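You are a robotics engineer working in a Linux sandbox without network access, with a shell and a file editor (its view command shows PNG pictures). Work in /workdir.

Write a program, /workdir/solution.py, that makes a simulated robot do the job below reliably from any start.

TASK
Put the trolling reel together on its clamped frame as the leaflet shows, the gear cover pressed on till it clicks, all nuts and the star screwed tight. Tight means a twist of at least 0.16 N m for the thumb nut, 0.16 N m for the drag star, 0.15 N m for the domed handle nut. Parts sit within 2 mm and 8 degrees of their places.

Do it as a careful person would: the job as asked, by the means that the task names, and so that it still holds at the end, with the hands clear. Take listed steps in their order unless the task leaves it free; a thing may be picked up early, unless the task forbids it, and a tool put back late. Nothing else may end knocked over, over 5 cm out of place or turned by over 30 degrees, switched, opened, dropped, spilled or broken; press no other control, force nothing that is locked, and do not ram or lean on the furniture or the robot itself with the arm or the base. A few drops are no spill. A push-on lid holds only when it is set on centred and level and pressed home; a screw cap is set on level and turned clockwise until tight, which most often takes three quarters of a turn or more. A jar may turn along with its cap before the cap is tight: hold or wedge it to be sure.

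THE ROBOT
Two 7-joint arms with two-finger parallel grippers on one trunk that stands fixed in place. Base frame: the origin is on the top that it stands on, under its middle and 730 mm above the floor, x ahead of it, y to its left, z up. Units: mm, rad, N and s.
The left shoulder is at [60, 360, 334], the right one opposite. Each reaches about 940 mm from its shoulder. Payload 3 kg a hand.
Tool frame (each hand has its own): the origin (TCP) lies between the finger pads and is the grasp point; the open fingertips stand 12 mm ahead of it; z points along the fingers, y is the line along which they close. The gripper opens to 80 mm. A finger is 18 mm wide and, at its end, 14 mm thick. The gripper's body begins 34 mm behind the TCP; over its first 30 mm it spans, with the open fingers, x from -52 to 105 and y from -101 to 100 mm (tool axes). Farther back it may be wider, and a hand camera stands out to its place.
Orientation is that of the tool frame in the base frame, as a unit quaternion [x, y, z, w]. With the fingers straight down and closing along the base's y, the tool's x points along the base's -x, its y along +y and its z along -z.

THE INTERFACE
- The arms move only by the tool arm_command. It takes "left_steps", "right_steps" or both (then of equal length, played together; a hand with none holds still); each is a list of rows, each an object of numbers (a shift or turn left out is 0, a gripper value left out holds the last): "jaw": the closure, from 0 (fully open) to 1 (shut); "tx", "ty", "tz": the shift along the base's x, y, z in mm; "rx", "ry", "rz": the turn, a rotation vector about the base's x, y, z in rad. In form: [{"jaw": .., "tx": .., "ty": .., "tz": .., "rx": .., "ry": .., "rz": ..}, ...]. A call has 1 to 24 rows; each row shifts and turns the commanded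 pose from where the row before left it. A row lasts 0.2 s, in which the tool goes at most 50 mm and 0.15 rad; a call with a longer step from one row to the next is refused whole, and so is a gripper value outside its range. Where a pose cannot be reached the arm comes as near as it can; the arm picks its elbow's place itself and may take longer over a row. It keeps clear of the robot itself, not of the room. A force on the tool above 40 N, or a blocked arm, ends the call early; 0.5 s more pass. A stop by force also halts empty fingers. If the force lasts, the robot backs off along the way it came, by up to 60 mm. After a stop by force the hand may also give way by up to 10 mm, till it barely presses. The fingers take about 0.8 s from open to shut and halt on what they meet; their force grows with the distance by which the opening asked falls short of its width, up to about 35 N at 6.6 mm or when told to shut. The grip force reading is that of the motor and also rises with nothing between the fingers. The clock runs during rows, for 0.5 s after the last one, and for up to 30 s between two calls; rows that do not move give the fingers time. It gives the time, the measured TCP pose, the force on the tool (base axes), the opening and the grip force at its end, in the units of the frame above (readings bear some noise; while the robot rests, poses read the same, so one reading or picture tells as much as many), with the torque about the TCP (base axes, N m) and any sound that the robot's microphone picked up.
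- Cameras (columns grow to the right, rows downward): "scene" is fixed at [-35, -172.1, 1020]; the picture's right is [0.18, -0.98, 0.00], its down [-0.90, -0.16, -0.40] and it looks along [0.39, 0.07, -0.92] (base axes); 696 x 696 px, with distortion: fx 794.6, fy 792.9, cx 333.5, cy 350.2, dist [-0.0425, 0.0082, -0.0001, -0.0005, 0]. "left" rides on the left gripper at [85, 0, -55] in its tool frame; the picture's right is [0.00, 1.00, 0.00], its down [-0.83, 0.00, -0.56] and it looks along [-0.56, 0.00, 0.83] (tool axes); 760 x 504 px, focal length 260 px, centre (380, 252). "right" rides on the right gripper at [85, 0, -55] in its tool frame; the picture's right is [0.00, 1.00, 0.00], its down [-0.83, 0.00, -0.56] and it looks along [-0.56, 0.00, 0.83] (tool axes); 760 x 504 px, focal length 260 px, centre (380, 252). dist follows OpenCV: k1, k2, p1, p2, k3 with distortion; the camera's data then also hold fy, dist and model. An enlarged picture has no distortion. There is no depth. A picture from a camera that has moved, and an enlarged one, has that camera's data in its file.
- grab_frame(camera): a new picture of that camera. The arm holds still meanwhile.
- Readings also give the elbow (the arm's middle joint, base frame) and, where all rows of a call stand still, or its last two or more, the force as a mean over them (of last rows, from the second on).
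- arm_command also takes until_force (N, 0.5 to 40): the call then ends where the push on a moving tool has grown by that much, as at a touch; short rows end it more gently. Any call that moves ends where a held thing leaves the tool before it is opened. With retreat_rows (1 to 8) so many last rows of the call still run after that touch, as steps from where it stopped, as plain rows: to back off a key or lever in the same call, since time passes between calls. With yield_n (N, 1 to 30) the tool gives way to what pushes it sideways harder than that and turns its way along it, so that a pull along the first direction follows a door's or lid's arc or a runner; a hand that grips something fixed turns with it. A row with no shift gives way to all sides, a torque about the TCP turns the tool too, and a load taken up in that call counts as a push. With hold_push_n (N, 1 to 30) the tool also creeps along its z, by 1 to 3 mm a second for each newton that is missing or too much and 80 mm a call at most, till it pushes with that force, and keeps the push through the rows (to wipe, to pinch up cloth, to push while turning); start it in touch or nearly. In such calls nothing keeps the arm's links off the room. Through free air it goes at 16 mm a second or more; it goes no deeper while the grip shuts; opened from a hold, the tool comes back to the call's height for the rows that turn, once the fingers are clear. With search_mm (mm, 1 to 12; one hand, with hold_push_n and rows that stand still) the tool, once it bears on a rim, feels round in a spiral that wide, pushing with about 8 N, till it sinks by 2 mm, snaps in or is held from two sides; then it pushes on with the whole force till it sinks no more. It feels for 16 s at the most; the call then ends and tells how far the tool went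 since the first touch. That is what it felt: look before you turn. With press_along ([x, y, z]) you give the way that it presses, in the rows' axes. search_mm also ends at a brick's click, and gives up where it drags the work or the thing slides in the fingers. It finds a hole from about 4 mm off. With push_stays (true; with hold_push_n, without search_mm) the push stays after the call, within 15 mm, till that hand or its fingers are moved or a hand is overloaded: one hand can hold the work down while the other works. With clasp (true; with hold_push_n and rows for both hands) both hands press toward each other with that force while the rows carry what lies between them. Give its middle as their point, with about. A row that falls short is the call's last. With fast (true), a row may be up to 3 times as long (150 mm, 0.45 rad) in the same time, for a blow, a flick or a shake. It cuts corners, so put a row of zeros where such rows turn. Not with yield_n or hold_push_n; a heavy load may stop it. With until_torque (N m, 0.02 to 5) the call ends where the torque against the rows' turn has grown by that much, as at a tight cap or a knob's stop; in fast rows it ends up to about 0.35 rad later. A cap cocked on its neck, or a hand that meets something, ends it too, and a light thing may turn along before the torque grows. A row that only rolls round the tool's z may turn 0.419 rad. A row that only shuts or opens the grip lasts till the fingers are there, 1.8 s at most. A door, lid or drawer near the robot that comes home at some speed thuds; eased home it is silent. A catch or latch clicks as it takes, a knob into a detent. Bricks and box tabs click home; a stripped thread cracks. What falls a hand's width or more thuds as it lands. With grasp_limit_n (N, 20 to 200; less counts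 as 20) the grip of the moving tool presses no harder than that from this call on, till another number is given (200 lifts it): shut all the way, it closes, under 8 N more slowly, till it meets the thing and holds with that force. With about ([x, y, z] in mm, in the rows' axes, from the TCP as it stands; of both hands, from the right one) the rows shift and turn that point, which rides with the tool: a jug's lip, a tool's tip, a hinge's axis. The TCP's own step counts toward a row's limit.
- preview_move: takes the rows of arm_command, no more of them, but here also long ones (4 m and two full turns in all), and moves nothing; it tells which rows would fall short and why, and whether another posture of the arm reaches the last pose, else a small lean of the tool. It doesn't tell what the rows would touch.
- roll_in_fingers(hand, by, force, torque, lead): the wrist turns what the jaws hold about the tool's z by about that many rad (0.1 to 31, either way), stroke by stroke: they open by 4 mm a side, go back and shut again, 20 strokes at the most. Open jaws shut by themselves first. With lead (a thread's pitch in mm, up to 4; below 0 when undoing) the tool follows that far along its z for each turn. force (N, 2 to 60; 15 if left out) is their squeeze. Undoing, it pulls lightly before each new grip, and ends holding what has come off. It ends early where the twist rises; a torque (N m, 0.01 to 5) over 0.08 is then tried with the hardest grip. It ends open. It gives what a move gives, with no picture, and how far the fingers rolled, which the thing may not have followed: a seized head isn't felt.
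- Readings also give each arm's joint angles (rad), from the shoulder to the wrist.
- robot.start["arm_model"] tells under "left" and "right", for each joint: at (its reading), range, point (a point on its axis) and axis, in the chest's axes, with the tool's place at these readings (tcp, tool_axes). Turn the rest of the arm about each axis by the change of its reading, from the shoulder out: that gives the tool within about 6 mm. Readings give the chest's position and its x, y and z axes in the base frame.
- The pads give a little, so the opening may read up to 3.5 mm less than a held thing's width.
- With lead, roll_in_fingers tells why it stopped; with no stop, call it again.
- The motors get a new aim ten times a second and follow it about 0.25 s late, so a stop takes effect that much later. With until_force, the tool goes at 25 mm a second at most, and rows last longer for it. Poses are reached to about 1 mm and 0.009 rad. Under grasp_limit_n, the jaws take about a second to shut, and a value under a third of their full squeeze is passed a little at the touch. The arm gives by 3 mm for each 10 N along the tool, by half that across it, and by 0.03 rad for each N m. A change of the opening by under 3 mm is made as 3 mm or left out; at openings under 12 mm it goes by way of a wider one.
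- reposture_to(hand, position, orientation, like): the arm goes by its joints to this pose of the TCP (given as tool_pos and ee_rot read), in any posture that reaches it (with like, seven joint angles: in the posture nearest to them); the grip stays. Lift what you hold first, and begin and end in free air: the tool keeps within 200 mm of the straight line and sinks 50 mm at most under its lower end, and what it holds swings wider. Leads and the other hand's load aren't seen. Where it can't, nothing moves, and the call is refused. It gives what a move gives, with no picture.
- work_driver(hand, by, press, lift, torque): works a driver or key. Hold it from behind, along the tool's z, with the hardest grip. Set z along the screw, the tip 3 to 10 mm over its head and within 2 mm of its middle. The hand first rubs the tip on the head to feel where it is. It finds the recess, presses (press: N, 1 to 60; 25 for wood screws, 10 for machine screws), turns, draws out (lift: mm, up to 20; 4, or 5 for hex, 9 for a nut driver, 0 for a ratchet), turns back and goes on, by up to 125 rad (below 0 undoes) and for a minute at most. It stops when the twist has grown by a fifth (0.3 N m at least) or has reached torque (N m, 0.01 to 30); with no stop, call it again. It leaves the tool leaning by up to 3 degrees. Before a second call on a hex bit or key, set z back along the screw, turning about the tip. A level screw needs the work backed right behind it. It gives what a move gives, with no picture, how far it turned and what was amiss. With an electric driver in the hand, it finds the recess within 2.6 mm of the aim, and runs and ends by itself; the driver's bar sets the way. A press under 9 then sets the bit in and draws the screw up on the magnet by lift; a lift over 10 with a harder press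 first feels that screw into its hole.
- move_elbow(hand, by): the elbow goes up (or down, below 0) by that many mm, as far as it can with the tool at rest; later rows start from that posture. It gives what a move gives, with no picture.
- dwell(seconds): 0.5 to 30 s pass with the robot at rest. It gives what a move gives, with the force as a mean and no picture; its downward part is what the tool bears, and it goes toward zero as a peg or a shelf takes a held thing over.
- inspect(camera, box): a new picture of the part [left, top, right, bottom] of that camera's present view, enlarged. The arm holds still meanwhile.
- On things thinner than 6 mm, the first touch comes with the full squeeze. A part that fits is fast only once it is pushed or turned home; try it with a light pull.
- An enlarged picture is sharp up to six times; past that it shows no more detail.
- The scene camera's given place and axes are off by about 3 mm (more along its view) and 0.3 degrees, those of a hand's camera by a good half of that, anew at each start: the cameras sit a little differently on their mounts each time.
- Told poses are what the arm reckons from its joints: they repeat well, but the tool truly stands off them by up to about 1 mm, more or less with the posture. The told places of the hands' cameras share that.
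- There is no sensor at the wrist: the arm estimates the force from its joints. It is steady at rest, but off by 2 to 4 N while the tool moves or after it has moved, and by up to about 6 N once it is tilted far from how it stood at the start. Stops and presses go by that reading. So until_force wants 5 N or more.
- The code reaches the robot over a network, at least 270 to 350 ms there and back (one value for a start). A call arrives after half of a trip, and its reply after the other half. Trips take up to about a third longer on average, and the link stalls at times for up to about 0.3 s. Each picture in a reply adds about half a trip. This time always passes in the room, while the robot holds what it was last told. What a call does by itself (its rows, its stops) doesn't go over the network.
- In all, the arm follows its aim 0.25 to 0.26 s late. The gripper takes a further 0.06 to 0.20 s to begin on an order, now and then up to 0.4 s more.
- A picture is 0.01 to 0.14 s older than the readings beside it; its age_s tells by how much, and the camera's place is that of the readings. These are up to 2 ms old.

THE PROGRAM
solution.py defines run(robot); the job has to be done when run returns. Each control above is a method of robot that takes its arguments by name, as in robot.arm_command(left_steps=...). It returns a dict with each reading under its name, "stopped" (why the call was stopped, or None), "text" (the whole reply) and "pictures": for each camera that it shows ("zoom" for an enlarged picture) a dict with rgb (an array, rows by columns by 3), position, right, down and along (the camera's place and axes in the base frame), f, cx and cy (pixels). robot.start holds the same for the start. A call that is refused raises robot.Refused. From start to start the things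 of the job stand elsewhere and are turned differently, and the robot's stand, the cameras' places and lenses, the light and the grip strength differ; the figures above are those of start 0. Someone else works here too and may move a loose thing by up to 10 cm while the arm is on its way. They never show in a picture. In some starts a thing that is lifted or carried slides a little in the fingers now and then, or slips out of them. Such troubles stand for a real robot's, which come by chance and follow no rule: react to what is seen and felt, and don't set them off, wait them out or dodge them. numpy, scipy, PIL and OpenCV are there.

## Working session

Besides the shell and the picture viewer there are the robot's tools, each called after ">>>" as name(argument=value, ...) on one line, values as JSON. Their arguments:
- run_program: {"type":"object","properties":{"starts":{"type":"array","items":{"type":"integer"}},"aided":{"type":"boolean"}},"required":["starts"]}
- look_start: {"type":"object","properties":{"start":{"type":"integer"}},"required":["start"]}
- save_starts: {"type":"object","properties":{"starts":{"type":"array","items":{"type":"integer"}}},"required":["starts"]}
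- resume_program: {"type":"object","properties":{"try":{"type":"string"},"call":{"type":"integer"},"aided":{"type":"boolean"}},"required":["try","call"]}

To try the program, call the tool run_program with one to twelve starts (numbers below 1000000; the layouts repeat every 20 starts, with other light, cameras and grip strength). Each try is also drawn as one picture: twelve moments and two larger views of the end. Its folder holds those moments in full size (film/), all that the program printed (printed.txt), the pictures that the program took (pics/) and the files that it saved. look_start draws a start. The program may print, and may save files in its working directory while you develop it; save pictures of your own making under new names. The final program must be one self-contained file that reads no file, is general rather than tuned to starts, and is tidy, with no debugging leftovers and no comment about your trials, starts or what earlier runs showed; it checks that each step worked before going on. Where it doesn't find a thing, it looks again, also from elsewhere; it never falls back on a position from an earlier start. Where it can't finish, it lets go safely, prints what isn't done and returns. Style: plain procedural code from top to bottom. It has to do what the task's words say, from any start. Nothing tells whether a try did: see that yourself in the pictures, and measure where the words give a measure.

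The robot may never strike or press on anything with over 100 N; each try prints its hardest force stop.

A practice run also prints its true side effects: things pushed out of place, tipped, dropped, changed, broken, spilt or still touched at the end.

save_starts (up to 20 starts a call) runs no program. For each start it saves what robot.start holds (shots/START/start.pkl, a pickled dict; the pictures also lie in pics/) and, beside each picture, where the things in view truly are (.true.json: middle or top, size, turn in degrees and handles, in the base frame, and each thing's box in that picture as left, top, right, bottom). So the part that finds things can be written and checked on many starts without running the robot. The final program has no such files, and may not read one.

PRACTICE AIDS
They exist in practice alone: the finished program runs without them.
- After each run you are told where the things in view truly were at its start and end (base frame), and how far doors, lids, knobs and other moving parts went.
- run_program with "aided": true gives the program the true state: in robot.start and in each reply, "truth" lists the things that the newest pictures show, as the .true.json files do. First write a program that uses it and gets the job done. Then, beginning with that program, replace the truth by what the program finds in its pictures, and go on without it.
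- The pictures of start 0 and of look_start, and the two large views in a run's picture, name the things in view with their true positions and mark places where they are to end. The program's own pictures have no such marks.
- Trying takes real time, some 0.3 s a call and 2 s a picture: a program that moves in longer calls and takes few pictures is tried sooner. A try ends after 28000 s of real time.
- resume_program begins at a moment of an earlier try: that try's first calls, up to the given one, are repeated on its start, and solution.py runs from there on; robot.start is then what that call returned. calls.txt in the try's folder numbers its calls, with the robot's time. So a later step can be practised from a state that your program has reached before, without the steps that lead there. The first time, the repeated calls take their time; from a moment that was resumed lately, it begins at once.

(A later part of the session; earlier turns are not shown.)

```bash
cd /workdir; cat dev/src/c_find.py; cat dev/zdev.py; cat dev/t34.py
```

```text
# ---------------------------------------------------------------------------------------------------- finding parts

CELL, LEVEL, WAYS = 2.0, 4.0, 6  # the edge volume's cell, the step between its levels and its number of directions
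SURE = 0.72  # a close fit with this score leaves no doubt
FLOORS = np.array([0, 8, 16, 24])  # heights over the base of a search that a part may rest at


def flattened(view, corner, size, cell, height):
    """The view as it would lie on a level plane, with x down the rows, and where it covers that plane."""
    into = inverse(eye_of(view)) @ shift(*corner, height)
    lens = np.array([[view.f, 0, view.centre[0]], [0, view.f, view.centre[1]], [0, 0, 1]])
    warp = lens @ np.c_[cell * into[:3, 1], cell * into[:3, 0], into[:3, 3]]
    level = int(np.clip(np.log2(cell * view.f / (eye_of(view)[2, 3] - height)), 0, 3))
    warp[:2] /= 2 ** level
    source, how = view.levels[level], cv2.INTER_LINEAR | cv2.WARP_INVERSE_MAP
    covered = cv2.warpPerspective(np.ones(source.shape[:2], np.uint8), warp, tuple(size[::-1]), flags=how)
    return cv2.warpPerspective(source, warp, tuple(size[::-1]), flags=how, borderMode=cv2.BORDER_REPLICATE), covered


def edge_volume(views, corner, size, base, levels):
    """For each level from the base up, direction and cell: how well the views agree that an edge runs there."""
    layers, border = [], 90
    for view in [view for view in views if eye_of(view)[2, 3] > base + 20]:
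        eye, start = eye_of(view)[:3, 3] - [0, 0, base], corner - border
        flat, covered = flattened(view, start, 2 * size + 2 * border, CELL / 2, base)
        flat = cv2.GaussianBlur(BRIGHTNESS[flat], (0, 0), 0.6)
        slopes = [cv2.Sobel(flat, -1, *order) / 4 for order in ((0, 1), (1, 0))]
        xx, xy, yy = [np.einsum("ijk,ijk->ij", slopes[a], slopes[b]) for a, b in ((0, 0), (0, 1), (1, 1))]
        strengths = [np.sqrt(np.abs(xx * np.sin(way) ** 2 - xy * np.sin(2 * way) + yy * np.cos(way) ** 2))
                     for way in np.linspace(0, np.pi, WAYS, endpoint=False, dtype=np.float32)]
        away = norm(start + CELL * grid(*map(np.arange, size + border)) - eye[:2]).reshape(size + border) / eye[2]
        weight = 255 * cv2.erode(covered, np.ones((5, 5)))[::2, ::2] / (1 + away ** 2) ** 3
        maps = [(strength - strengths[way - WAYS // 2] - cv2.GaussianBlur(strength, (0, 0), 2.5) / 2).clip(0) ** 2
                for way, strength in enumerate(strengths)]
        maps = [cv2.dilate(square / (square + 0.12 ** 2), np.ones((3, 3)))[::2, ::2] * weight for square in maps]
        layers.append((eye, np.array([*maps, weight]).astype(np.uint8)))
    volume = np.zeros((levels, WAYS, *size), np.uint8)
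    for level in range(levels):
        total = np.zeros((WAYS + 1, *size), np.float32)
        for eye, maps in layers:
            scale = eye[2] / max(eye[2] - level * LEVEL, 1)
            offset = ((scale - 1) * (corner - eye[:2]) + border) / CELL
            warp = np.array([[scale, 0, offset[1]], [0, scale, offset[0]]])
            for summed, source in zip(total, maps):
                summed += cv2.warpAffine(source, warp, tuple(size[::-1]), flags=cv2.INTER_LINEAR | cv2.WARP_INVERSE_MAP)
        volume[level] = 255 * total[:-1] / (total[-1] + 5)
    return volume


def rests(kind, dropped):
    """The ways a part may rest on the plane z = 0 with its middle over the origin, in groups of all its turns."""
    shape, leans = SHAPES[kind], [(lean, 0) for lean in LYING.get(kind, ())]
    step = min(20 * DEG, 4 / shape.radius)
    if dropped:
        leans = list(product((25, 55, 90), range(0, PERIODS.get(kind, 1), 90)))
        leans += [] if kind in REVERSIBLE else [(180 - lean, side) for lean, side in [(0, 0), *leans] if lean < 90]
    for lean, side in [(0, 0), *leans]:
        period = (360 if lean % 180 else PERIODS.get(kind, 1)) * DEG
        pose = turn(y=lean * DEG) @ turn(z=side * DEG) @ shift(*-shape.middle)
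        pose[2, 3] -= placed(pose, shape.skin)[:, 2].min()
        yield [turn(z=yaw) @ pose for yaw in np.linspace(0, period, int(np.ceil(period / step)), endpoint=False)]


def hunches(kind, dropped, volume, corner, base, floors, count):
    """The poses in which the part's edges, as seen from above, find most support in the volume."""
    shape, size = SHAPES[kind], np.array(volume.shape[2:])
    pad = int(shape.radius / CELL) + 2
    under = cells(corner + CELL * grid(*map(np.arange, size)).reshape(*size, 2))
    supports = np.where(job.ground > 45, 0, job.heights if dropped else job.fixed.clip(0, 19))
    lowest, highest = -widened(-job.ground, 4)[under] - base, widened(supports, 0.7 * shape.radius)[under] - base
    floors = {floor: fits for floor in floors if (fits := (lowest < floor + 4) & (highest > floor - 4)).any()}
    for poses in rests(kind, dropped):
        edges = seen_edges(shape, placed(inverse(poses[0]), [1, 1, 300]))
        edges = edges[np.abs(unit(edges[:, 1]) @ poses[0][2, :3]) < 0.5]
        edges = edges[np.linspace(0, len(edges) - 1, min(len(edges), 64)).astype(int)]
        poses = [(shift(z=floor) @ pose, fits) for pose in poses for floor, fits in floors.items()]
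        best, which = np.zeros(size, np.uint16), np.zeros(size, np.uint16)
        for number, (pose, fits) in enumerate(poses):
            along = edges[:, 1] @ pose[:3, :3].T
            ways = np.rint(np.arctan2(along[:, 1], along[:, 0]) / np.pi * WAYS).astype(int) % WAYS
            total = np.zeros(size + 2 * pad, np.uint16)
            for (x, y, level), way in zip(np.rint(placed(pose, edges[:, 0]) / [CELL, CELL, LEVEL]).astype(int), ways):
                total[pad - x:pad - x + size[0], pad - y:pad - y + size[1]] += volume[min(level, len(volume) - 1), way]
            total = total[pad:-pad, pad:-pad] * fits
            which[total > best] = number
            best = np.maximum(best, total)
        for _ in range(count):
            spot = np.unravel_index(best.argmax(), best.shape)
            if best[spot]:
                yield shift(*(corner + CELL * np.array(spot)), base) @ poses[which[spot]][0]
            cv2.circle(best, (int(spot[1]), int(spot[0])), 5, 0, -1)


def in_sight(point, eyes, heights):
    """From which of the eyes nothing on the height map hides the point."""
    rays = point + np.linspace(0.2, 1, 40)[:, None, None] * (eyes - point)
    return (rays[..., 2] > heights[cells(rays)] - 6).all(0)


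def best_views(views, point, count):
    """The views that show the point largest and most nearly from above."""
    def merit(view):
        local = placed(inverse(eye_of(view)), point)
        upward = unit(eye_of(view)[:3, 3] - point)[2]
        shown = local[2] > 0 and in_picture(view, pixels(view, local), 8) and in_sight(point, eye_of(view)[None, :3, 3], job.heights)[0]
        return shown * upward * view.f / norm(local)

    return [view for view in sorted(views, key=merit)[:-count - 1:-1] if merit(view) > 0]


def agreement(shape, pose, views, slack, others=()):
    """From 0 to 1: how well the shape's edges lie on those of the views, in every direction alike."""
    matched, total = np.zeros(4), np.full(4, 1e-6)
    for view in views:
        edges = edges_in(view, shape, pose, others)
        if len(edges) > 5:
            found = probe(view, pose, edges, 2 * slack)
            worth = (found.worth * np.exp(-0.5 * (found.misses / slack) ** 2)).max(1)
            runs = edges[:, 1] @ pose[:3, :3].T @ eye_of(view)[:3, :3]
            lengthwise = (pose[:3, 1] @ eye_of(view)[:3, :3])[:2] @ [1, 1j]
            ways = np.rint(np.angle(runs[:, :2] @ [1, 1j] * np.conj(lengthwise)) * 4 / np.pi).astype(int) % 4
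            matched += np.bincount(ways, found.lengths * worth, 4)
            total += np.bincount(ways, found.lengths, 4)
    return np.exp(np.average(np.log(matched / total + 0.02), weights=np.sqrt(total)))


def refined(kind, pose, views, spread, reaches, others=(), axes=np.eye(3)):
    """Fits a part, first coarsely and then with its teeth. Gives its pose and how well that matches."""
    shape = SHAPES[kind]
    if kind in TEETH and pose[2, 2] > 0.8:
        count, shape = TEETH[kind]
        pose, reaches = fit(shape, pose, views, spread, reaches[:-1], others, axes), (1.0, 0.7)
        pose = max((pose @ turn(z=step * np.pi / 2 / count) for step in range(4)),
                   key=lambda tried: agreement(shape, tried, views, 0.4, others))
    pose = fit(shape, pose, views, spread, reaches, others, axes)
    return pose, agreement(shape, pose, views, 0.5, others)


def likeness(kind, pose, views):
    """From 0 to 1: how far the part has its colour, for which glare may stand, and the dark spots on the end that shows."""
    shape, alike = SHAPES[kind], []
    for view in views:
        into = inverse(eye_of(view)) @ pose
        end = unit(inverse(into)[:3, 3] - shape.middle)[2]
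        spots = [spot for spot in DARK_SPOTS.get(kind, []) if kind == "handle" or end * np.sign(spot[2] - shape.middle[2]) > 0.5]
        seen = colours(view, pixels(view, placed(into, [*spots, *shape.skin[::3]]))[None])[0].astype(float)
        red, green, blue = np.median(seen, axis=0)
        coldest, warmest, darkest, brightest = TINTS[kind]
        warmth, brightness = (red - blue) / (red + blue + 10), max(red, green, blue)
        tinted = np.clip(1 + 6 * min(warmth - coldest, warmest - warmth), brightness > 235, 1) * (darkest <= brightness < brightest)
        spotted = 0.6 + 0.4 * (seen[:len(spots)].max() < 90) if spots else 1 if pose[2, 2] > 0.8 else 0.85
        alike.append((0.5 + 0.5 * tinted) * spotted)
    return np.mean(alike)


def texture(kind, pose, views):
    """From 0 to 1: how far a drum shows smooth ends in close views, and ribs along its side if it has them."""
    if kind not in DRUMS:
        return 1
    radius, low, high, ribbed = DRUMS[kind]
    angles, rows, up = np.arange(0, 2 * np.pi, 0.35 / radius), np.linspace(0, 1, 5)[:, None, None], np.array([0, 0, 1])
    ring = np.c_[np.cos(angles), np.sin(angles), 0 * angles]
    bands = [(radius * ring + (low + 2 + (high - low - 4) * rows) * up, ring, high - low, ribbed)]
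    bands += [((0.74 + 0.1 * rows) * radius * ring + z * up, way * up, radius / 2, False) for z, way in ((low, -1), (high, 1))]
    matched = total = 1e-6
    for view, (points, normals, width, ribs) in product(views, bands):
        into = inverse(eye_of(view)) @ pose
        spots, facing = pixels(view, placed(into, points)), (unit(inverse(into)[:3, 3] - points[2]) * normals).sum(1)
        weights = width * facing * (facing > 0.3) * in_picture(view, spots[2])
        for other, place in view.blockers:
            weights *= ~hidden(other, placed(inverse(place) @ pose, points[2]), placed(inverse(place), eye_of(view)[:3, 3]))
        seen = BRIGHTNESS[colours(view, spots)].mean(2)
        fine = seen - sum(np.roll(seen, step, 1) for step in range(-3, 4)) / 7
        rough, alike = [(pairs.mean(0) * weights).sum() / (weights.sum() + 1e-6) for pairs in (fine * fine, fine[1:] * fine[:-1])]
        matched += weights.sum() * (np.clip(alike / (rough + 1e-4) / 0.8, 0, 1) if ribs else 1 / (1 + (rough / 0.13 ** 2) ** 2))
        total += weights.sum()
    return 0.4 + 0.6 * matched / total


def sunk(points):
    """How deep the lowest of the points lie in the table or the furniture."""
    return np.percentile((job.ground[cells(points)] - points[:, 2]).clip(0), 95)


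def footing(kind, pose):
    """From 0 to 1: how well the part in this pose rests on something without reaching into it. On a leaflet it is only drawn."""
    x, y, _ = placed(inverse(job.frame) @ pose, SHAPES[kind].middle)
    if kind != "stand" and x > LEAFLET_FOOT + 8 and any(front < y < back for front, back in LEAFLETS):
        return 0
    points = placed(pose, SHAPES[kind].skin)
    afloat = max((points[:, 2] - job.maps[4][cells(points)]).min(), 0)
    buried = np.median(points[:, 2] - job.heights[cells(points)]) < -1.5
    return (0.7 + 0.3 / (1 + (afloat / 4) ** 4)) / (1 + (sunk(points) / 4) ** 4) * (0.3 if buried else 1)


def candidates(kinds, views, low, high, base=0, count=0, dropped=()):
    """Poses that parts of these kinds may have between two corners of the table, each with its score, the best first.

    With a count, that many are tried for each rest; without, two for each rest and floor. Dropped kinds may lie any way.
    """
    size, found = np.ceil((high - low) / CELL).astype(int), []
    tallest = max(2 * SHAPES[kind].radius for kind in kinds)
    volume = edge_volume(views, low, size, base, int(min(tallest + max(FLOORS), 104) / LEVEL) + 1)
    for kind in kinds:
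        searches = [(FLOORS, COUNTS.get(kind, 1) - 1 + count)] if count else [([floor], 2) for floor in FLOORS]
        lean = 0.15 if kind in dropped else 0.07
        for pose in [pose for search in searches for pose in hunches(kind, kind in dropped, volume, low, base, *search)]:
            near = best_views(views, placed(pose, SHAPES[kind].middle), 4)
            if near:
                pose, score = refined(kind, pose, near, [3, 3, 1.5, lean, lean, 0.1], (4, 2, 1.2))
                score *= likeness(kind, pose, near) * footing(kind, pose)
                found.append(SimpleNamespace(kind=kind, pose=pose, score=score, dropped=kind in dropped))
    return sorted(found, key=lambda part: -part.score)


def body(part):
    return placed(part.pose, SHAPES[part.kind].skin)


def middle_of(part):
    return placed(part.pose, SHAPES[part.kind].middle)


def overlap(first, second):
    """Whether two parts would take up the same room."""
    ground = [{tuple(cell) for cell in np.rint(body(part)[:, :2] / 3)} for part in (first, second)]
    return len(ground[0] & ground[1]) > 0.25 * min(map(len, ground))


def chosen(found, known=()):
    """The best candidates that fit together with the known parts, no more of a kind than there are."""
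    parts = list(known)
    for part in sorted(found, key=lambda part: -part.score * SHAPES[part.kind].radius ** 0.2):
        if sum(other.kind == part.kind for other in parts) < COUNTS.get(part.kind, 1) and not any(overlap(part, other) for other in parts):
            parts.append(part)
    return parts


def judged(kind, seed, views, lean):
    """The part as fitted to close views from the seed, with its score. A pose that is let to lean scores less than a level one."""
    radius = SHAPES[kind].radius
    pose, score = refined(kind, seed, views, [3, 3, 3, lean, lean, max(lean, 0.2)], (np.clip(radius / 6, 3, 8), 3, 1.5, 0.6))
    score *= likeness(kind, pose, views) * footing(kind, pose) * texture(kind, pose, views)
    return SimpleNamespace(kind=kind, pose=pose, score=score * (1 if lean < 0.01 else 0.97 if radius > 30 else 0.88))


def pinned_down(kind, views, part, reach):
    """The part of this kind that fits close views best near where a part was seen.

    As long as none fits well, the best fits are shaken about at random and fitted again.
    """
    shape, point, chance = SHAPES[kind], middle_of(part), np.random.default_rng(0)
    base = max(8 * round(body(part)[:, 2].min() / 8) - 16, 0)
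    found = candidates([kind], views, point[:2] - reach - shape.radius, point[:2] + reach + shape.radius, base, 0, [kind] * part.dropped)
    poses = [other.pose for other in found if norm(middle_of(other) - point) < reach + 10]
    fits = [judged(kind, part.pose, views, 0.15)]
    for end in (1, 0, -1):  # upright, lying and upside down
        for pose in [pose for pose in poses if int(pose[2, 2] / 0.8) == end][:2]:
            middle = placed(pose, shape.middle)
            if end:
                level = turned_about(middle, np.cross(pose[:3, 2], [0, 0, end])) @ pose
                level = turned_about(middle, np.cross(level[:3, 2], [0, 0, end])) @ level
                seeds = [(level, 0.003)] + [(turned_about(middle, (0.25 * np.cos(way), 0.25 * np.sin(way), 0)) @ level, 0.15)
                                            for way in np.arange(6) * 60 * DEG] + [(pose, 0.15)]
            else:
                seeds = [(turned_about(middle, (0, 0, way)) @ pose, 0.1) for way in np.arange(8) * 45 * DEG]
            fits += [judged(kind, seed, views, lean) for seed, lean in seeds]
    for spin, move in [(2, 3), (0.5, 3), (2, 1), (0.15, 1.5)] * int(750 / shape.radius):
        fits.sort(key=lambda other: -other.score)
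        if fits[0].score < SURE:
            other = fits[int(chance.random() ** 3 * min(len(fits), 20))]
            shaken = shift(*chance.normal(0, move, 3)) @ turned_about(middle_of(other), chance.normal(0, spin, 3))
            fits.append(judged(kind, shaken @ other.pose, views, 0.3))
    return max(fits, key=lambda other: other.score)


# ======== dev logging
import time as _t
_log=open('log.txt','w',buffering=1);_T0=_t.time();np.set_printoptions(precision=1,suppress=True,linewidth=200)
def note(*a): print('%.0f'%job.readings.get('clock',0),*a,file=_log)
def _ps(p): return f"{p[:3,3]} y{np.arctan2(-p[0,1],p[1,1])/DEG:.1f} t{np.arccos(min(1,abs(p[2,2])))/DEG:.1f}"
_call=call
_calls=[0];_truth={}
def call(name,**g):
    _calls[0]+=1
    try: r=_call(name,**g)
    except Setback as e: note('  REFUSED',name,g.get('position'),str(e)[:230]);raise
    try:
        for t in r.get('truth') or []: _truth[(t['name'],*np.round(np.array(t['centre'])/60).astype(int))]=t
    except Exception as e: note('truth?',e,str(r.get('truth'))[:200])
    if name=='preview_move' and 'fall short' in r['text']: note('  PREVIEW',job.hand[0],_ps(job.aim),r['text'][:200].replace('\n',' '))
    if name=='roll_in_fingers': note('   . roll',_ps(tool()),'w',reading('grip_width'),r['stopped'],r.get('fingers rolled'),r.get('strokes'))
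    if name in('arm_command','move_elbow'):
        ex=' | '.join(l[:150] for l in r['text'].split('\n') if not l.startswith(('clock','left_','right_','chest','left j','right j','stops so far')))
        opt=' '.join(f'{k[:9]}={v}' for k,v in g.items() if k in('until_force','until_torque','hold_push_n','search_mm'))
        note('   .',job.hand[0],name[:3],opt,_ps(tool()),'F',reading('ft_force'),'Tz%.2f'%reading('torque')[2],'w',reading('grip_width'),'q3 %.2f q7 %.2f'%tuple(reading('joint angles')[[2,6]]),ex.replace('hand out of reach, approached as far as the arm can','OOR').replace('the force on the tool changed by as much as was asked','UF').replace('the commanded pose','~'))
    return r
_n=[0]
def _ov(view,shape,pose,others=(),size=330):
    into=inverse(eye_of(view))@pose
    u=pixels(view,placed(into,shape.skin));c=(u.min(0)+u.max(0))/2;h=np.ptp(u,axis=0).max()/2*1.3+15
    s=size/2/h;M=np.array([[s,0,size/2-s*c[0]],[0,s,size/2-s*c[1]]])
    im=cv2.warpAffine(view.levels[0][...,::-1],M,(size,size),flags=cv2.INTER_LINEAR)
    im=(255*(im/255.)**.7).astype(np.uint8)
    for p in pixels(view,placed(into,edges_in(view,shape,pose,others)[:,0])): cv2.circle(im,tuple(np.rint((M@[*p,1])*8).astype(int)),8,(0,255,0),-1,cv2.LINE_AA,3)
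    return im
_last=[]
_refined=refined
def refined(kind,pose,views,spread,reaches,others=(),axes=np.eye(3)):
    r=_refined(kind,pose,views,spread,reaches,others,axes);_last.append((kind,r[0],r[1],views,others));return r
def _save(tag,kind,pose,views,others=()):
    _n[0]+=1;im=np.hstack([_ov(v,SHAPES[kind],pose,others) for v in views[:3]]);cv2.putText(im,f'{_n[0]} {tag} {kind}',(2,14),0,.5,(255,255,0),1)
    cv2.imwrite(f'o{_n[0]:03d}_{tag}.jpg',im);return f'o{_n[0]}'
def _tr(f): return ' '.join(f"{t['name']}{t['centre']}y{t.get('yaw')}t{t.get('tilt')};" for t in _truth.values() if f(t))
def _wrap(name,after=None):
    f=globals()[name]
    def g(*a,**k):
        if name in('survey','check_seat','hunt'): _truth.clear()
        _last.clear();t=_t.process_time();pre=job.held.grip.copy() if job.held else None
        try: r=f(*a,**k)
        except Setback as e:
            if name=='examine' and _pd:
                q=_pf[-len(_pd)];note('  best',q.kind,_ps(q.pose),np.round(_pd,2).tolist(),_save('fail',q.kind,q.pose,_last[-1][3]));_pd.clear()
            elif _last and name in('take',):
                b=max([l for l in _last if l[0]==_last[0][0]],key=lambda l:l[2]);note('  best',b[0],_ps(b[1]),'%.2f'%b[2],_save('fail',b[0],b[1],b[3],b[4]))
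            raise
        if after: note(name,after(r,a,pre),'cpu%.1f'%(_t.process_time()-t))
        _last.clear();return r
    g.__name__=name;globals()[name]=g
_pd=[];_pin=pinned_down
def pinned_down(*a):
    r=_pin(*a);_pd.append(r.score);_pf.append(r);return r
_pf=[]
def _ex(r,a,pre):
    _sc=[round(float(x),2) for x in _pd];_pd.clear()
    p=a[0];sc={}
    for l in _last: sc[l[0]]=max(sc.get(l[0],0),round(float(l[2]),2))
    return f"{p.kind}{'*'*p.dropped} {_ps(p.pose)} up{p.pose[2,2]:.1f} {_sc} {_save('ex',p.kind,p.pose,r)} "+_tr(lambda t:t.get('tilt',0)>5 and norm(np.array(t['centre'])-middle_of(p))<12)
def _sl(r,a,pre):
    k=job.held.part.kind;d=pre@inverse(job.held.grip);d=inverse(job.held.grip)@inverse(inverse(pre));b=max(_last[-60:],key=lambda l:l[2])
    e=difference(inverse(pre),inverse(job.held.grip));eb=difference(tool()@inverse(pre),b[1]);R=tool()[:3,:3].T
    return f"{k} {r} d{e[0]} r{e[1]/DEG} tight{max(l[2] for l in _last[:-60]):.2f} loose{b[2]:.2f} d{R@eb[0]} r{R@eb[1]/DEG} {_save('held',k,tool()@inverse(job.held.grip),_last[0][3])}"
def _seen(r,a,pre):
    b=[l for l in _last if l[1] is r[0]][0];o=[l[2] for l in _last if abs(l[1][2,3]-b[1][2,3])>1.5]
    return f"{a[0].kind} off{b[1][:3,3]-a[0].seat[:3,3]} {_ps(b[1])} s{b[2]:.2f} next{max(o+[0]):.2f} {_save('seen',b[0],b[1],b[3],b[4])} "+_tr(lambda t:norm(np.array(t['centre'])-placed(b[1],SHAPES[b[0]].middle))<5)
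_wrap('examine',_ex);_wrap('has_slid',_sl);_wrap('seen_on_reel',_seen)
_wrap('take',lambda r,a,p:f"{a[0].kind} hover{_last[0][2]:.2f} all{_last[1][2]:.2f} d{_last[1][1][:3,3]-a[0].pose[:3,3]} w{reading('grip_width')}/{a[1].width:.1f}")
_wrap('plan_for',lambda r,a,p:f"{a[0].kind} "+(f"{r.hand} yaw{r.yaw} pitch{r.pitch} open{r.opening} cost{r.cost:.1f} spot{None if r.spot is None else r.spot[:3,3]}" if r else 'NONE'))
_wrap('find_frame',lambda r,a,p:_ps(r)+str([round(float(l[2]),2) for l in _last]))
_wrap('calibrate',lambda r,a,p:f"{job.hand} {_ps(r[0])} mount{job.mounts[job.hand][:3,3]} s{agreement(SHAPES['frame'],r[0],r[1],.5):.2f}")
_wrap('survey',lambda r,a,p:' '.join(f"{q.kind.split()[0]}({middle_of(q)[0]:.0f},{middle_of(q)[1]:.0f}){q.score:.2f}" for q in job.parts)+'\n%.0f   TRUTH '%job.readings['clock']+_tr(lambda t:t.get('tilt',0)>5))
_wrap('screw',lambda r,a,p:f"{a[0].kind} {job.hand} pitch{a[1].pitch/DEG:.0f} sweep{a[1].sweep/DEG:.0f} tight={r}")
_wrap('hunt',lambda r,a,p:f"{a[0]} at{a[1]} {r} "+' '.join(f"{middle_of(q)}up{q.pose[2,2]:.1f} {q.score:.2f}" for q in job.parts if q.kind==a[0])+' TRUTH '+_tr(lambda t:a[0].split()[-1] in t['name']))
_wrap('do_step',lambda r,a,p:f"DONE {a[0].kind} real{_t.time()-_T0:.0f}")
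_att=attempt
def attempt(action,*g):
    def f(*a):
        try: return action(*a)
        except Exception as e: note('SETBACK' if isinstance(e,Setback) else 'SETBACK CRASH '+repr(e)[:80],action.__name__,'/'.join(x.name for x in __import__('traceback').extract_tb(e.__traceback__) if x.name not in('g','f','checked'))[-70:],':',str(e)[:150]);raise
    return _att(f,*g)
_wrap('slide',lambda r,a,p:f"{a[0].kind} {r} {middle_of(a[0])}");_wrap('check_seat');_wrap('recover',lambda r,a,p:f"lost{job.lost}");_wrap('make_room',lambda r,a,p:a[0].kind);_wrap('set_aside',lambda r,a,p:f"{job.parts[-1].kind} {_ps(job.parts[-1].pose)}")
# stress: drop parts on purpose now and then, and leave out the screwing
_rs=np.random.RandomState(0);_STRESS={}
_take=take
def take(part,way,views):
    _take(part,way,views)
    if _rs.rand()<_STRESS.get('drop',0)/2: play(rows_down(-_rs.uniform(5,50),48));_drop()
def _drop():
    note('DROP ON PURPOSE',job.held.part.kind,tool()[:3,3]);play([jaw_row(reading('grip_width')+12),{}]);play(rows_down(-10,10)+[jaw_row(0)]);raise Setback('dropped on purpose')
_travel=travel
def travel(goal,opening=None):
    if job.held and _STRESS and _rs.rand()<_STRESS.get('drop',0)/2:
        s=tool();load=placed(inverse(job.held.grip),thinned(SHAPES[job.held.part.kind].skin,3));P=route(s,goal,reading('grip_width'),load);k=_rs.randint(1,len(P)+1)
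        checked(play([row for pair in zip([s]+P[:k],P[:k]) for row in rows_between(*pair)]));_drop()
    return _travel(goal,opening)
_tighten=tighten
def tighten(step):
    if _STRESS.get('quick') and step.kind!='star': return
    return _tighten(step)

import pickle as _pk
_KEEP=('hand','frame','parts','reel','failures','barred','mistakes','surveys','stale','mounts','biases','arms','chest','hard_places','lost','dropped')
_steps=[]
_ls=leaflet_steps
def leaflet_steps():
    if not _steps: _steps.extend(_ls())
    return _steps
_persist=persist
_skip=[0]
def persist(action,*g,**k):
    nm='ready' if action is get_ready else 'step' if action is do_step else 'other'
    if _skip[0] and nm=='ready':
        import glob;d=min((_pk.load(open(f,'rb')) for f in glob.glob('/workdir/dev/resume/*.pkl')),key=lambda d:abs(d['readings']['clock']-job.robot.start['clock']))
        note('RESUME',d['n'],d['readings']['clock'],job.robot.start['clock']);vars(job).update(d['job']);_steps.extend(d['steps'][:d['n']]+_ls()[d['n']:]);_skip[0]=d['n'];_calls[0]=d['calls']
        real=job.robot;job.robot=type('P',(),{'start':d['start'],'__getattr__':lambda s,k:getattr(real,k)})()
        job.readings=real.start if 'left_tool_pos' in real.start else d['readings'];job.unseen=0;set_frame(job.frame);return True
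    if nm=='step':
        n=[s is g[0] for s in _steps].index(True)
        if n<_skip[0]: return True
        st={'pictures':{k:{**v,'rgb':np.zeros((*v['rgb'].shape[:2],0))} for k,v in job.robot.start['pictures'].items()}}
        _pk.dump(dict(job={k:getattr(job,k) for k in _KEEP},steps=_steps,n=n,calls=_calls[0],start=st,readings={k:v for k,v in job.readings.items() if k!='pictures'}),open(f'state{n:02d}_{_calls[0]}.pkl','wb'))
        note('== STEP',n,g[0].kind,'call',_calls[0])
    elif action is clear_the_way and _skip[0]>=4: return True
    return _persist(action,*g,**k)
_run=run
def run(robot):
    if robot.start.get('clock',1)>0:
        _skip[0]=1;robot.start.setdefault('arm_model',None);robot.start.setdefault('chest position',[0,0,0])
    _rs.seed(int(np.sum(robot.start['pictures']['left']['rgb'][::9,::9],dtype=np.int64))%99991 if 'left' in robot.start.get('pictures',{}) else 0)
    try: _run(robot)
    finally:
        import resource;note('END real%.0f cpu%.0f mem%d'%(_t.time()-_T0,_t.process_time(),resource.getrusage(0).ru_maxrss//1024))
from t15 import *
import V
from scipy.spatial.transform import Rotation
def state(run,n,hand):
    s=int(run.split('start')[1]);setup(s%20,hand)
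    d=pickle.load(open(sorted(glob.glob(f'/workdir/runs/{run}/state{n:02d}_*.pkl'))[0],'rb'));vars(job).update(d['job']);job.steps=d['steps'];job.hand=hand;job.unseen=0;job.held=None;set_frame(job.frame);job.failures=[]
def at(p,yaw,pitch,w):
    T=shift(*p)@downward(yaw*DEG,pitch*DEG);j,r=postures(T)
    job.readings={job.hand+'_tool_pos':T[:3,3]-job.biases[job.hand],job.hand+'_ee_rot':Rotation.from_matrix(T[:3,:3]).as_quat(),job.hand+'_joint angles':j[0],job.hand+'_grip_width':w};print('nominal',j.round(2),r,graded(T[None],w)[1]);return T

def rt(S,G,op,load=None):
    t=time.time()
    try: P=route(S,G,op,load);print('  ok',len(P),P[0][:3,3],P[-1][:3,3],'minz',min(p[2,3] for p in P),'%.1fs'%(time.time()-t))
    except Setback as e: print('  FAIL',e,'%.1fs'%(time.time()-t))
route.__globals__['passable_share']=lambda p:1
if __name__=='__main__':
    state('028_start68',5,'left');T=at((235.6,-265,48.1),-29.8,45,80)
    for y in (30,105,210): rt(T,shift(114,-195,40)@downward(y*DEG,(10 if y<200 else -10)*DEG),36)
    state('028_start61',15,'right');T=at((160.1,-45.1,52.5),-61.3,-10,15);job.parts=[p for p in job.parts if p.kind!='handle'];update_maps()
    rt(T,shift(370,-25,180)@downward(90*DEG,-10*DEG),15);rt(T,shift(370,-25,180)@downward(-90*DEG,-10*DEG),15)
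```

```bash
cd /workdir; cat dev/src/e_plan.py; cat dev/L.sh dev/M.sh
```

```text
# ---------------------------------------------------------------------------------------------------- planning

YAWS = np.arange(0, 360, 15)
ENDS, SIDES = np.array([90, 270]), np.array([0, 180])  # turns of the tool that close it along a part's x, or along its y
# Ways to hold each part: turns of the tool, the place between the pads, the fingertips' height over the part's bottom.
# A part is put on the reel in the first of its ways; the others serve to get it out of a tight place.
GRIPS = {"foot": [(np.r_[ENDS, SIDES], (0, 0), 40)], "pillar": [(YAWS, (0, 0), 39)], "spool": [(YAWS, (0, 0), 68)],
         "head plate": [(YAWS, SHAFT, 35)], "thumb nut": [(YAWS, (0, 0), 2.5)], "main gear": [(YAWS, (0, 0), -4)],
         "pinion": [(YAWS, (0, 0), 2.5)], "black washer": [(YAWS, (0, 0), -5)], "steel washer": [(YAWS, (0, 0), -4)],
         "sleeve": [(YAWS, (0, 0), 3)], "star": [(YAWS[::4], (0, 0), -3)], "domed nut": [(YAWS, (0, 0), 2.5)],
         "cover": [(np.r_[SIDES, SIDES + 12, SIDES - 12], (0, 0), 15),
                   (np.r_[SIDES + 24, SIDES - 24], (0, 0), 11), (np.r_[ENDS, ENDS + 15, ENDS - 15], (-8.3, 0), 11)],
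         "handle": [(ENDS, (0, 0), 0.5), *[(YAWS, (0, y), 10) for y in (-48, 48)]]}
PITCHES = (0, 10, -10, 20, -20, 30, -30, 38, -38, 45, -45, 48, 52, -52, 58)
SIDE_PITCHES = (75, -75, 90, -90, 105, -105, -125, -132, 160, -160, 180)  # for parts that lie or are upside down
LOOSE_GRIPS = ((0, 0), (4, 0), (8, 0), (0, 12), (0, 24))  # rolls and drags to fall back on, in a tight place
ROUND = ("pillar", "spool", "thumb nut", "main gear", "pinion", "black washer", "steel washer", "sleeve", "star", "domed nut")
TWIST, SIXTH = 0.17, 60 * DEG  # the torque in N m that counts as tight, and the turn from one arm of the star to the next
LEAST_PITCH, MOST_LEAN = -18, 24  # at a lower pitch the camera meets the table; a part set down with more lean may fall over


def leaflet_steps():
    """The leaflet's steps, in order.

    Each has its part's seat, the depth by which the part is let down on to it and how far it may be left to slide by
    itself. A threaded part also has its thread's lead and the height that it is then screwed down by.
    """
    steps = [("foot", RODS[0], 30, 75, 0), *[("pillar", rod, 30, 75, 10) for rod in RODS[1:]], ("spool", (0, 0), 21, 76, 0),
             ("head plate", (0, 0), 86, 27, 0), *[("thumb nut", rod, 99, 6, 0, 0.8, 5) for rod in RODS],
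             ("main gear", SHAFT, 96, 60, 24), ("pinion", (0, 0), 94, 19, 14), ("black washer", SHAFT, 106, 50, 18),
             ("steel washer", SHAFT, 109, 47, 15), ("sleeve", SHAFT, 112, 44, 9), ("cover", SHAFT, 95.5, 61, 4),
             ("star", SHAFT, 134, 22, 0, 1.0, 6), ("handle", SHAFT, 142.5, 14, 0), ("domed nut", SHAFT, 152, 4, 0, 1.0, 6)]
    return [SimpleNamespace(kind=kind, seat=job.frame @ shift(*place, height), depth=depth, drop=drop, thread=thread, part=None)
            for kind, place, height, depth, drop, *thread in steps]


def grip_pose(place, tips, yaw, pitch):
    """The tool's pose on a part. From above, the fingers' lowest corner is at the height of the tips."""
    if abs(pitch) > 60 * DEG:
        return shift(*place, tips + 7) @ downward(yaw, pitch) @ shift(z=-8)
    depth = 12 - 7 * np.cos(pitch) ** 4  # where the part's axis crosses the middle of the pads
    return (shift(*place, tips + (12 - depth) * np.cos(pitch) + 9 * abs(np.sin(pitch))) @ downward(yaw, pitch)
            @ shift(z=-depth))


def pinched(kind, grip):
    """The part's width between the pads, or 0 if they miss it or if the hand would touch it elsewhere."""
    points = placed(inverse(grip), SHAPES[kind].skin)
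    near = (np.abs(points - [0, 0, 1.75]) < [9, 42, 9.75]).all(1)
    if near.sum() < 8 or abs(points[near, 1].max() + points[near, 1].min()) > 3:
        return 0
    width = np.ptp(points[near, 1])
    boxes = np.vstack([finger_boxes(width + 2), np.add(HAND_BOXES, [[-3], [3]])])
    return 0 if ((points[:, None] > boxes[:, 0]) & (points[:, None] < boxes[:, 1])).all(2).any() else width


def grips_on(part, roll=0, drag=0):
    """The grips that suit the part as it lies, each with the tool's pose over it.

    The standing foot may also be taken askew; it then turns as the fingers shut. With a roll, one end of the hand is
    raised and the part tips with it. With a drag the tool stands that far aside, and one finger draws the part over.
    """
    shape, top, ways = SHAPES[part.kind], body(part)[:, 2].max(), []
    ground = np.where(job.heights < middle_of(part)[2], job.heights, job.ground)
    ends = [part.pose] + [part.pose @ turned_about(shape.middle * [0, 0, 1], (np.pi, 0, 0))] * (part.kind in REVERSIBLE)
    standing = max(end[2, 2] for end in ends) > 0.7
    skews = (0, 15, -15, 28, -28, 38, -38) if standing and part.kind == "foot" else [0]
    for lying, skew, (number, (yaws, place, height)) in product(ends, skews, enumerate(GRIPS[part.kind])):
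        for yaw, pitch in product(ENDS if skew else yaws, PITCHES + (() if standing else SIDE_PITCHES)):
            grip, end = grip_pose(place, height, yaw * DEG, pitch * DEG), lying @ turn(z=skew * DEG)
            line = (end @ grip)[:3, 1] * [1, 1, 0]
            end = shift(*drag * line) @ turned_about(placed(end, shape.middle), roll * DEG * np.cross(line, [0, 0, 1])) @ end
            if (end @ grip)[2, 2] > -0.45 or abs((end @ grip)[2, 1]) > 0.3 or not 0 < (width := pinched(part.kind, grip)) < 74 - 2 * abs(drag):
                continue
            tips = grid([-9, 0, 9], np.outer([-1, 1], width / 2 + np.array([0, 7, 14, 20])).ravel(), [12])
            rise = max(0.0, 0.7 - headroom(ground, (end @ grip)[None], tips)[0])
            pose = shift(z=rise) @ end @ grip
            shallow = pose if standing else pose @ shift(z=-2)  # on what lies, the pads have to reach past the widest place
            if rise == 0 or abs(pinched(part.kind, inverse(end) @ shallow) - width) < (2 if standing else 1):
                over = shift(z=max(24, top + 12 - placed(pose, tips)[:, 2].min())) @ pose
                ways.append(SimpleNamespace(end=end, grip=inverse(end) @ pose, over=over, width=width, yaw=yaw, pitch=pitch,
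                                            span=2 * round(width / 2 + abs(skew) / 4 + abs(drag)), rise=rise,
                                            final=number == 0 and abs(pitch) <= 52 and not roll,
                                            cost=10 * np.arccos(min(-pose[2, 2], 1)) + 10 * abs(pose[2, 1]) + (rise + abs(skew) + abs(drag)) / 3))
    return ways


def picks(ways):
    """Those of the grips that the working hand can get to, each with its opening and cost; the cheapest first."""
    found = []
    for span, play_room in product({way.span for way in ways}, (14, 7)):
        alike, opening = [way for way in ways if way.span == span], min(span + play_room, 80)
        poses = np.array([np.linspace(way.end @ way.grip, way.over, 3) for way in alike])
        joints, grade = graded(poses, (min(way.width for way in alike), opening))
        costs = effort(poses[:, 2], joints[:, 2]) + 10 / grade.min(1).clip(1, 8) + (14 - play_room) / 5
        found += [SimpleNamespace(**{**vars(way), "hand": job.hand, "opening": opening, "cost": way.cost + cost})
                  for way, cost, margins, angles in zip(alike, costs, grade, joints) if margins.min() and np.ptp(angles[:, 6]) < 1]
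    return sorted(found, key=lambda way: way.cost)


def puts(seats, depth, drop, grip, width):
    """The ways to let a part down on to one of the seats, the cheapest first. Each tells how far short to let go."""
    shorts = np.unique(np.linspace(0, drop, 4))
    poses = np.array([[shift(z=rise) @ seat @ grip for rise in (*shorts, (drop + depth) / 2, depth + 10)] for seat in seats])
    joints, grade = graded(poses, (width, width + 7))
    ways = []
    for seat, angles, margins, cost in zip(seats, joints, grade, effort(poses[:, -1], joints[:, -1])):
        ways += [SimpleNamespace(seat=seat, short=short, cost=cost + 10 / min(margins[number:].min(), 8) + short / 5)
                 for number, short in enumerate(shorts) if margins[number:].min() and np.ptp(angles[number:, 6]) < 1]
    return sorted(ways, key=lambda way: way.cost)


def reel_puts(step, grip, width):
    turns = YAWS if step.kind in ROUND else SIDES if step.kind == "handle" else [0]
    return puts([step.seat @ turn(z=yaw * DEG) for yaw in turns], step.depth, step.drop, grip, width)


def by_hands(function, *given):
    """The ways that the function finds for either hand, the cheapest first. A change of hands costs extra."""
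    working, ways = job.hand, []
    for job.hand in HANDS:
        ways += [SimpleNamespace(**{**vars(way), "hand": job.hand, "cost": way.cost + 0.5 * (job.hand != working)})
                 for way in function(*given)]
    job.hand = working
    return sorted(ways, key=lambda way: way.cost)


def direct_picks(grips, step):
    """The picks from which the working hand can go on to put the part on the reel, with the cost of both."""
    found, put_costs = [], {}
    for way in picks([way for way in grips if way.final]):
        if found and way.cost > min(other.cost for other in found) - 1:
            break
        key = (way.pitch, 0 if step.kind in ROUND else way.yaw)
        if key not in put_costs:
            put_costs[key] = [put.cost for put in reel_puts(step, way.grip, way.width)[:1]]
        found += [SimpleNamespace(**{**vars(way), "cost": way.cost + cost + abs(way.pitch) / 20, "spot": None}) for cost in put_costs[key]]
    return found


def free_spots(kind, near):
    """Level places with room for a part of this kind, apart from each other and from hard places; open ones near the point first."""
    size = int(SHAPES[kind].radius + 8) // 2 * 2 + 1
    level = cv2.dilate(job.maps[2], np.ones((size, size))) == cv2.erode(job.ground, np.ones((size, size)))
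    rooms = [np.minimum(MAP_CELL * cv2.distanceTransform(np.uint8(job.maps[2] < top), cv2.DIST_L2, 3), 130) for top in (12, 32)]
    spots = placed(job.frame, grid(np.arange(-200, 171, 10), np.arange(-330, 291, 10), [0]))
    spots[:, 2] = job.ground[cells(spots)]
    reach = norm(spots[:, :2] - shoulder(job.hand)[:2])
    costs = (norm(spots - near) / 150 - sum(rooms)[cells(spots)] / 40 + (np.abs(reach - 550) - 200).clip(0) / 20
             + (165 - norm(spots - job.frame[:3, 3])).clip(0) / 8)
    found = []
    for spot in spots[np.argsort(costs)]:
        if (level[cells(spot)] and spot[2] < 10 and all(norm(spot - other) > 70 for other in found)
                and all(norm(spot - other) > 170 for other in job.hard_places)):
            found.append(spot)
    return found


def tipping(pitch, rest):
    """How far to turn a part about the closing line to set it down upright (0), on its side (90) or upside down (180).

    The part is held at the pitch. In a steep grip it is set down leaning, and rights itself. None if that is too much.
    """
    tip = min((rest, -rest), key=lambda tip: abs(wrapped(pitch + tip - 20, 360)))
    held = wrapped(pitch + tip, 360)
    return tip + np.clip(LEAST_PITCH - held, 0, MOST_LEAN) if -52 <= held <= 58 else None


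def aside_puts(kind, spot, grip, width, tip):
    """The ways to set a part down on a spot, turned by the tip about the closing line. Tall parts are stood straight."""
    shape = SHAPES[kind]
    pose = turn(*(0 if kind in TALL and abs(tip) < 45 else tip * DEG) * grip[:3, 1]) @ shift(*-shape.middle)
    pose[2, 3] -= placed(pose, shape.skin)[:, 2].min()
    return puts([shift(*spot) @ turn(z=yaw * DEG) @ pose for yaw in YAWS], 25, 0, grip, width)


def at_rest(kind, pose):
    """The pose that a part takes when it is let go in this one."""
    shape, axis = SHAPES[kind], pose[:3, 2]
    righted = unit(axis * ([0, 0, 1] if abs(axis[2]) > 0.7 else [1, 1, 0]))
    level = turned_about(placed(pose, shape.middle), unit(np.cross(axis, righted)) * np.arccos(min(axis @ righted, 1))) @ pose
    return shift(z=placed(pose, shape.skin)[:, 2].min() - placed(level, shape.skin)[:, 2].min()) @ level


def aside_picks(grips, part, step, rest):
    """The best pick to set the part down in that rest, at a spot from which it can go on to the reel or to a better rest."""
    ways = picks([way for way in grips if tipping(way.pitch, rest) is not None])
    ways = sorted({(way.pitch, way.final): way for way in reversed(ways)}.values(), key=lambda way: way.cost)
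    found = []
    for number, spot in enumerate(free_spots(part.kind, part.pose[:3, 3])[:8] if ways else ()):
        options = [(way, aside_puts(part.kind, spot, way.grip, way.width, tipping(way.pitch, rest))) for way in ways[:3]]
        for way, put in [(way, put) for way, some in options for put in some[:1 if part.kind in ROUND and not rest else 12:3]][:5]:
            later = grips_on(SimpleNamespace(kind=part.kind, pose=at_rest(part.kind, put.seat)))
            onward = (by_hands(picks, [grip for grip in later if tipping(grip.pitch, rest - 90) is not None]) if rest
                      else by_hands(direct_picks, later, step))
            found += [SimpleNamespace(**{**vars(way), "cost": way.cost + put.cost + then.cost, "spot": put.seat}) for then in onward[:1]]
            if onward and onward[0].cost < 10 + 3 * number:
                return found
    return found


def plan_for(part, step, aside, change=0):
    """The best way to take the part: for the reel if that can be done, or else to set it down elsewhere, as upright as may be.

    The change is the extra cost of going over to the other hand.
    """
    def cost(way):
        return way.cost + change * (way.hand != job.hand)

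    update_maps(without=part)
    ways = []
    offsets = (0, 5, -5) if part.kind in ROUND and part.kind != "star" else [0]  # finer turns of the tool, where needed
    for (roll, drag), offset in product(LOOSE_GRIPS[:1 if part.kind in TALL else None], offsets):
        if any(cost(way) < 36 for way in ways):
            break
        turned = SimpleNamespace(kind=part.kind, pose=part.pose @ turn(z=offset * DEG))
        grips = grips_on(turned, roll, drag) + (grips_on(turned, -roll, -drag) if roll or drag else [])
        found = [] if aside else by_hands(direct_picks, grips, step)
        for rest in (0, 90, 180)[:1 + round(np.arccos(np.clip(max([way.end[2, 2] for way in grips], default=1), -1, 1)) / (90 * DEG))]:
            if not found or not rest and found[0].cost > 24:
                found += by_hands(aside_picks, grips, part, step, rest)
        ways += found
    update_maps()
    way = min(ways, key=cost, default=None)
    if way and way.hand == job.hand and (is_barred(way.over) or is_barred(way.end @ way.grip)):
        return plan_for(part, step, aside, change)
    return way


def slides(part):
    """The ways to draw the part to a more open place with the shut fingers on its top, the cheapest first."""
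    points, middle, moves = body(part), middle_of(part), []
    tops, bottom = points[points[:, 2] > points[:, 2].max() - 1], points[:, 2].min()
    crowding = cv2.GaussianBlur((job.heights - bottom).clip(0, 60), (0, 0), 12)
    for bearing, length in grid(YAWS * DEG, (20, 40, 60)):
        move = length * turn(z=bearing)[:3, 0]
        swept = points + np.linspace(0, move, 12)[:, None]
        caught = (job.heights[cells(swept)] > swept[..., 2] + 1.5).mean(1)
        if caught.max() < caught[0] + 0.03 and job.maps[2][cells(middle + move)] > bottom - 10:
            moves.append(move)
    top, found = tops[norm(tops - tops.mean(0)).argmin()], []
    edges = [(0, 0), (0, 6), (0, -6), *[(pitch, x * np.sign(pitch)) for pitch in (20, -20, 38, -38, 52) for x in (9, 4)]]
    touches = np.array([shift(*top) @ downward(yaw * DEG, pitch * DEG) @ shift(x, y, -12) for (pitch, x), y, yaw in product(edges, (0, -8, 8), YAWS)])
    touches = touches[graded(touches, 1)[1] > 0][:150]
    for move in sorted(moves, key=lambda move: crowding[cells(middle + move)])[:8 * bool(len(touches))]:
        poses = np.array([[shift(*aside) @ touch for aside in ((0, 0, 25), 0 * move, move / 2, move)] for touch in touches])
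        joints, grade = graded(poses, 1)
        costs = (effort(poses[:, 0], joints[:, 0]) + 10 / grade.min(1).clip(1, 8) + norm(touches[:, :3, 3] - top - [0, 0, 12]) / 2
                 + 2 * crowding[cells(middle + move)])
        found += [SimpleNamespace(over=over, move=move, cost=cost) for over, cost, margins in zip(poses[:, 0], costs, grade) if margins.min()]
    return sorted(found, key=lambda way: way.cost)


def pick_costs(part, parts, reel):
    """The costs of all picks of the part, the lowest first, if only these parts lay about and the reel were this one."""
    known, job.parts, job.reel = (job.parts, job.reel), parts, reel
    update_maps(without=part)
    costs = [way.cost for way in by_hands(picks, grips_on(part))]
    job.parts, job.reel = known
    update_maps()
    return costs


def shut_in(part):
    """Whether the part will be much harder to take than now, or in few ways only, once the reel has grown up to its step."""
    before = job.steps[:max(number for number, step in enumerate(job.steps) if step.kind == part.kind)]
    others = [other for other in job.parts if other.kind == part.kind or all(step.kind != other.kind for step in before)]
    later = pick_costs(part, others, [SimpleNamespace(kind=step.kind, pose=step.seat) for step in before])
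    return len(later) < 9 or later[0] > min(pick_costs(part, job.parts, job.reel), default=99) + 4


def screw_grip(step, height, yaw, pitch):
    """The tool's pose for screwing the step's part, which stands at this height.

    The fingertips keep clear of the handle under the domed nut, and an upright hand passes over the shaft beside a thumb nut.
    """
    _, place, tips = GRIPS[step.kind][0]
    lowest = step.seat[2, 3] + (3.5 if step.kind == "thumb nut" and not pitch else -1 if step.kind == "domed nut" else -10)
    return shift(*step.seat[:2, 3]) @ grip_pose(place, max(height + tips, lowest), yaw, pitch)


def strokes(step, opening):
    """The clear strokes for screwing the step's part: pitch, first yaw and sweep. The cheapest come first."""
    pose, spacing = step.part.pose, 60 if step.kind == "star" else 5  # the fingers go between the star's arms
    yaws, found = yaw_of(pose) + np.arange(0, 360, 5) * DEG, []
    for pitch in np.array([0, 10, -10, 15, -15, 20, -20, 25, -25, 30, -30]) * DEG:
        poses = np.array([[screw_grip(step, step.seat[2, 3] + rise, yaw, pitch) for rise in (-step.thread[1], 0, 20)] for yaw in yaws])
        joints, grade = graded(poses, opening)
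        costs = effort(poses[:, 2], joints[:, 2]) / 2 + 20 * abs(pitch)
        for margin, first in product((4, 2), range(0, len(yaws), spacing // 5)):
            clear = (grade.min(1) >= margin) & (np.abs(joints[:, 0, 6] - np.roll(joints[:, 0, 6], 1)) < 1)
            sweep = 5 * (np.argmin(np.r_[clear[first - np.arange(61)], False]) - 1) // spacing * spacing
            if sweep >= 15:
                found.append(SimpleNamespace(pitch=pitch, yaw=yaws[first], sweep=sweep * DEG, cost=costs[first] + 400 / sweep + 24 / margin))
    return sorted(found, key=lambda stroke: stroke.cost)
#!/bin/bash
# L.sh RUN [from] [to] : log without motion lines; previews are counted
awk -v a=${2:-0} -v b=${3:-99999} '$1>=a && $1<=b' /workdir/runs/$1/log.txt | grep -v '^[0-9]*    \.' | awk '/PREVIEW/{n++;next}{if(n){printf "(%d prev) ",n;n=0};print}' | sed -e 's/   */ /g' -e 's/\[ /[/g' -e 's/ cpu[0-9.]*$//' -e "s/{'[^}]*}//" | cut -c1-${W:-200}
#!/bin/bash
awk -v a=${2:-0} -v b=${3:-99999} '$1>=a && $1<=b' /workdir/runs/$1/log.txt | sed -e 's/   */ /g' -e 's/\[ /[/g' | cut -c1-${W:-220}
```

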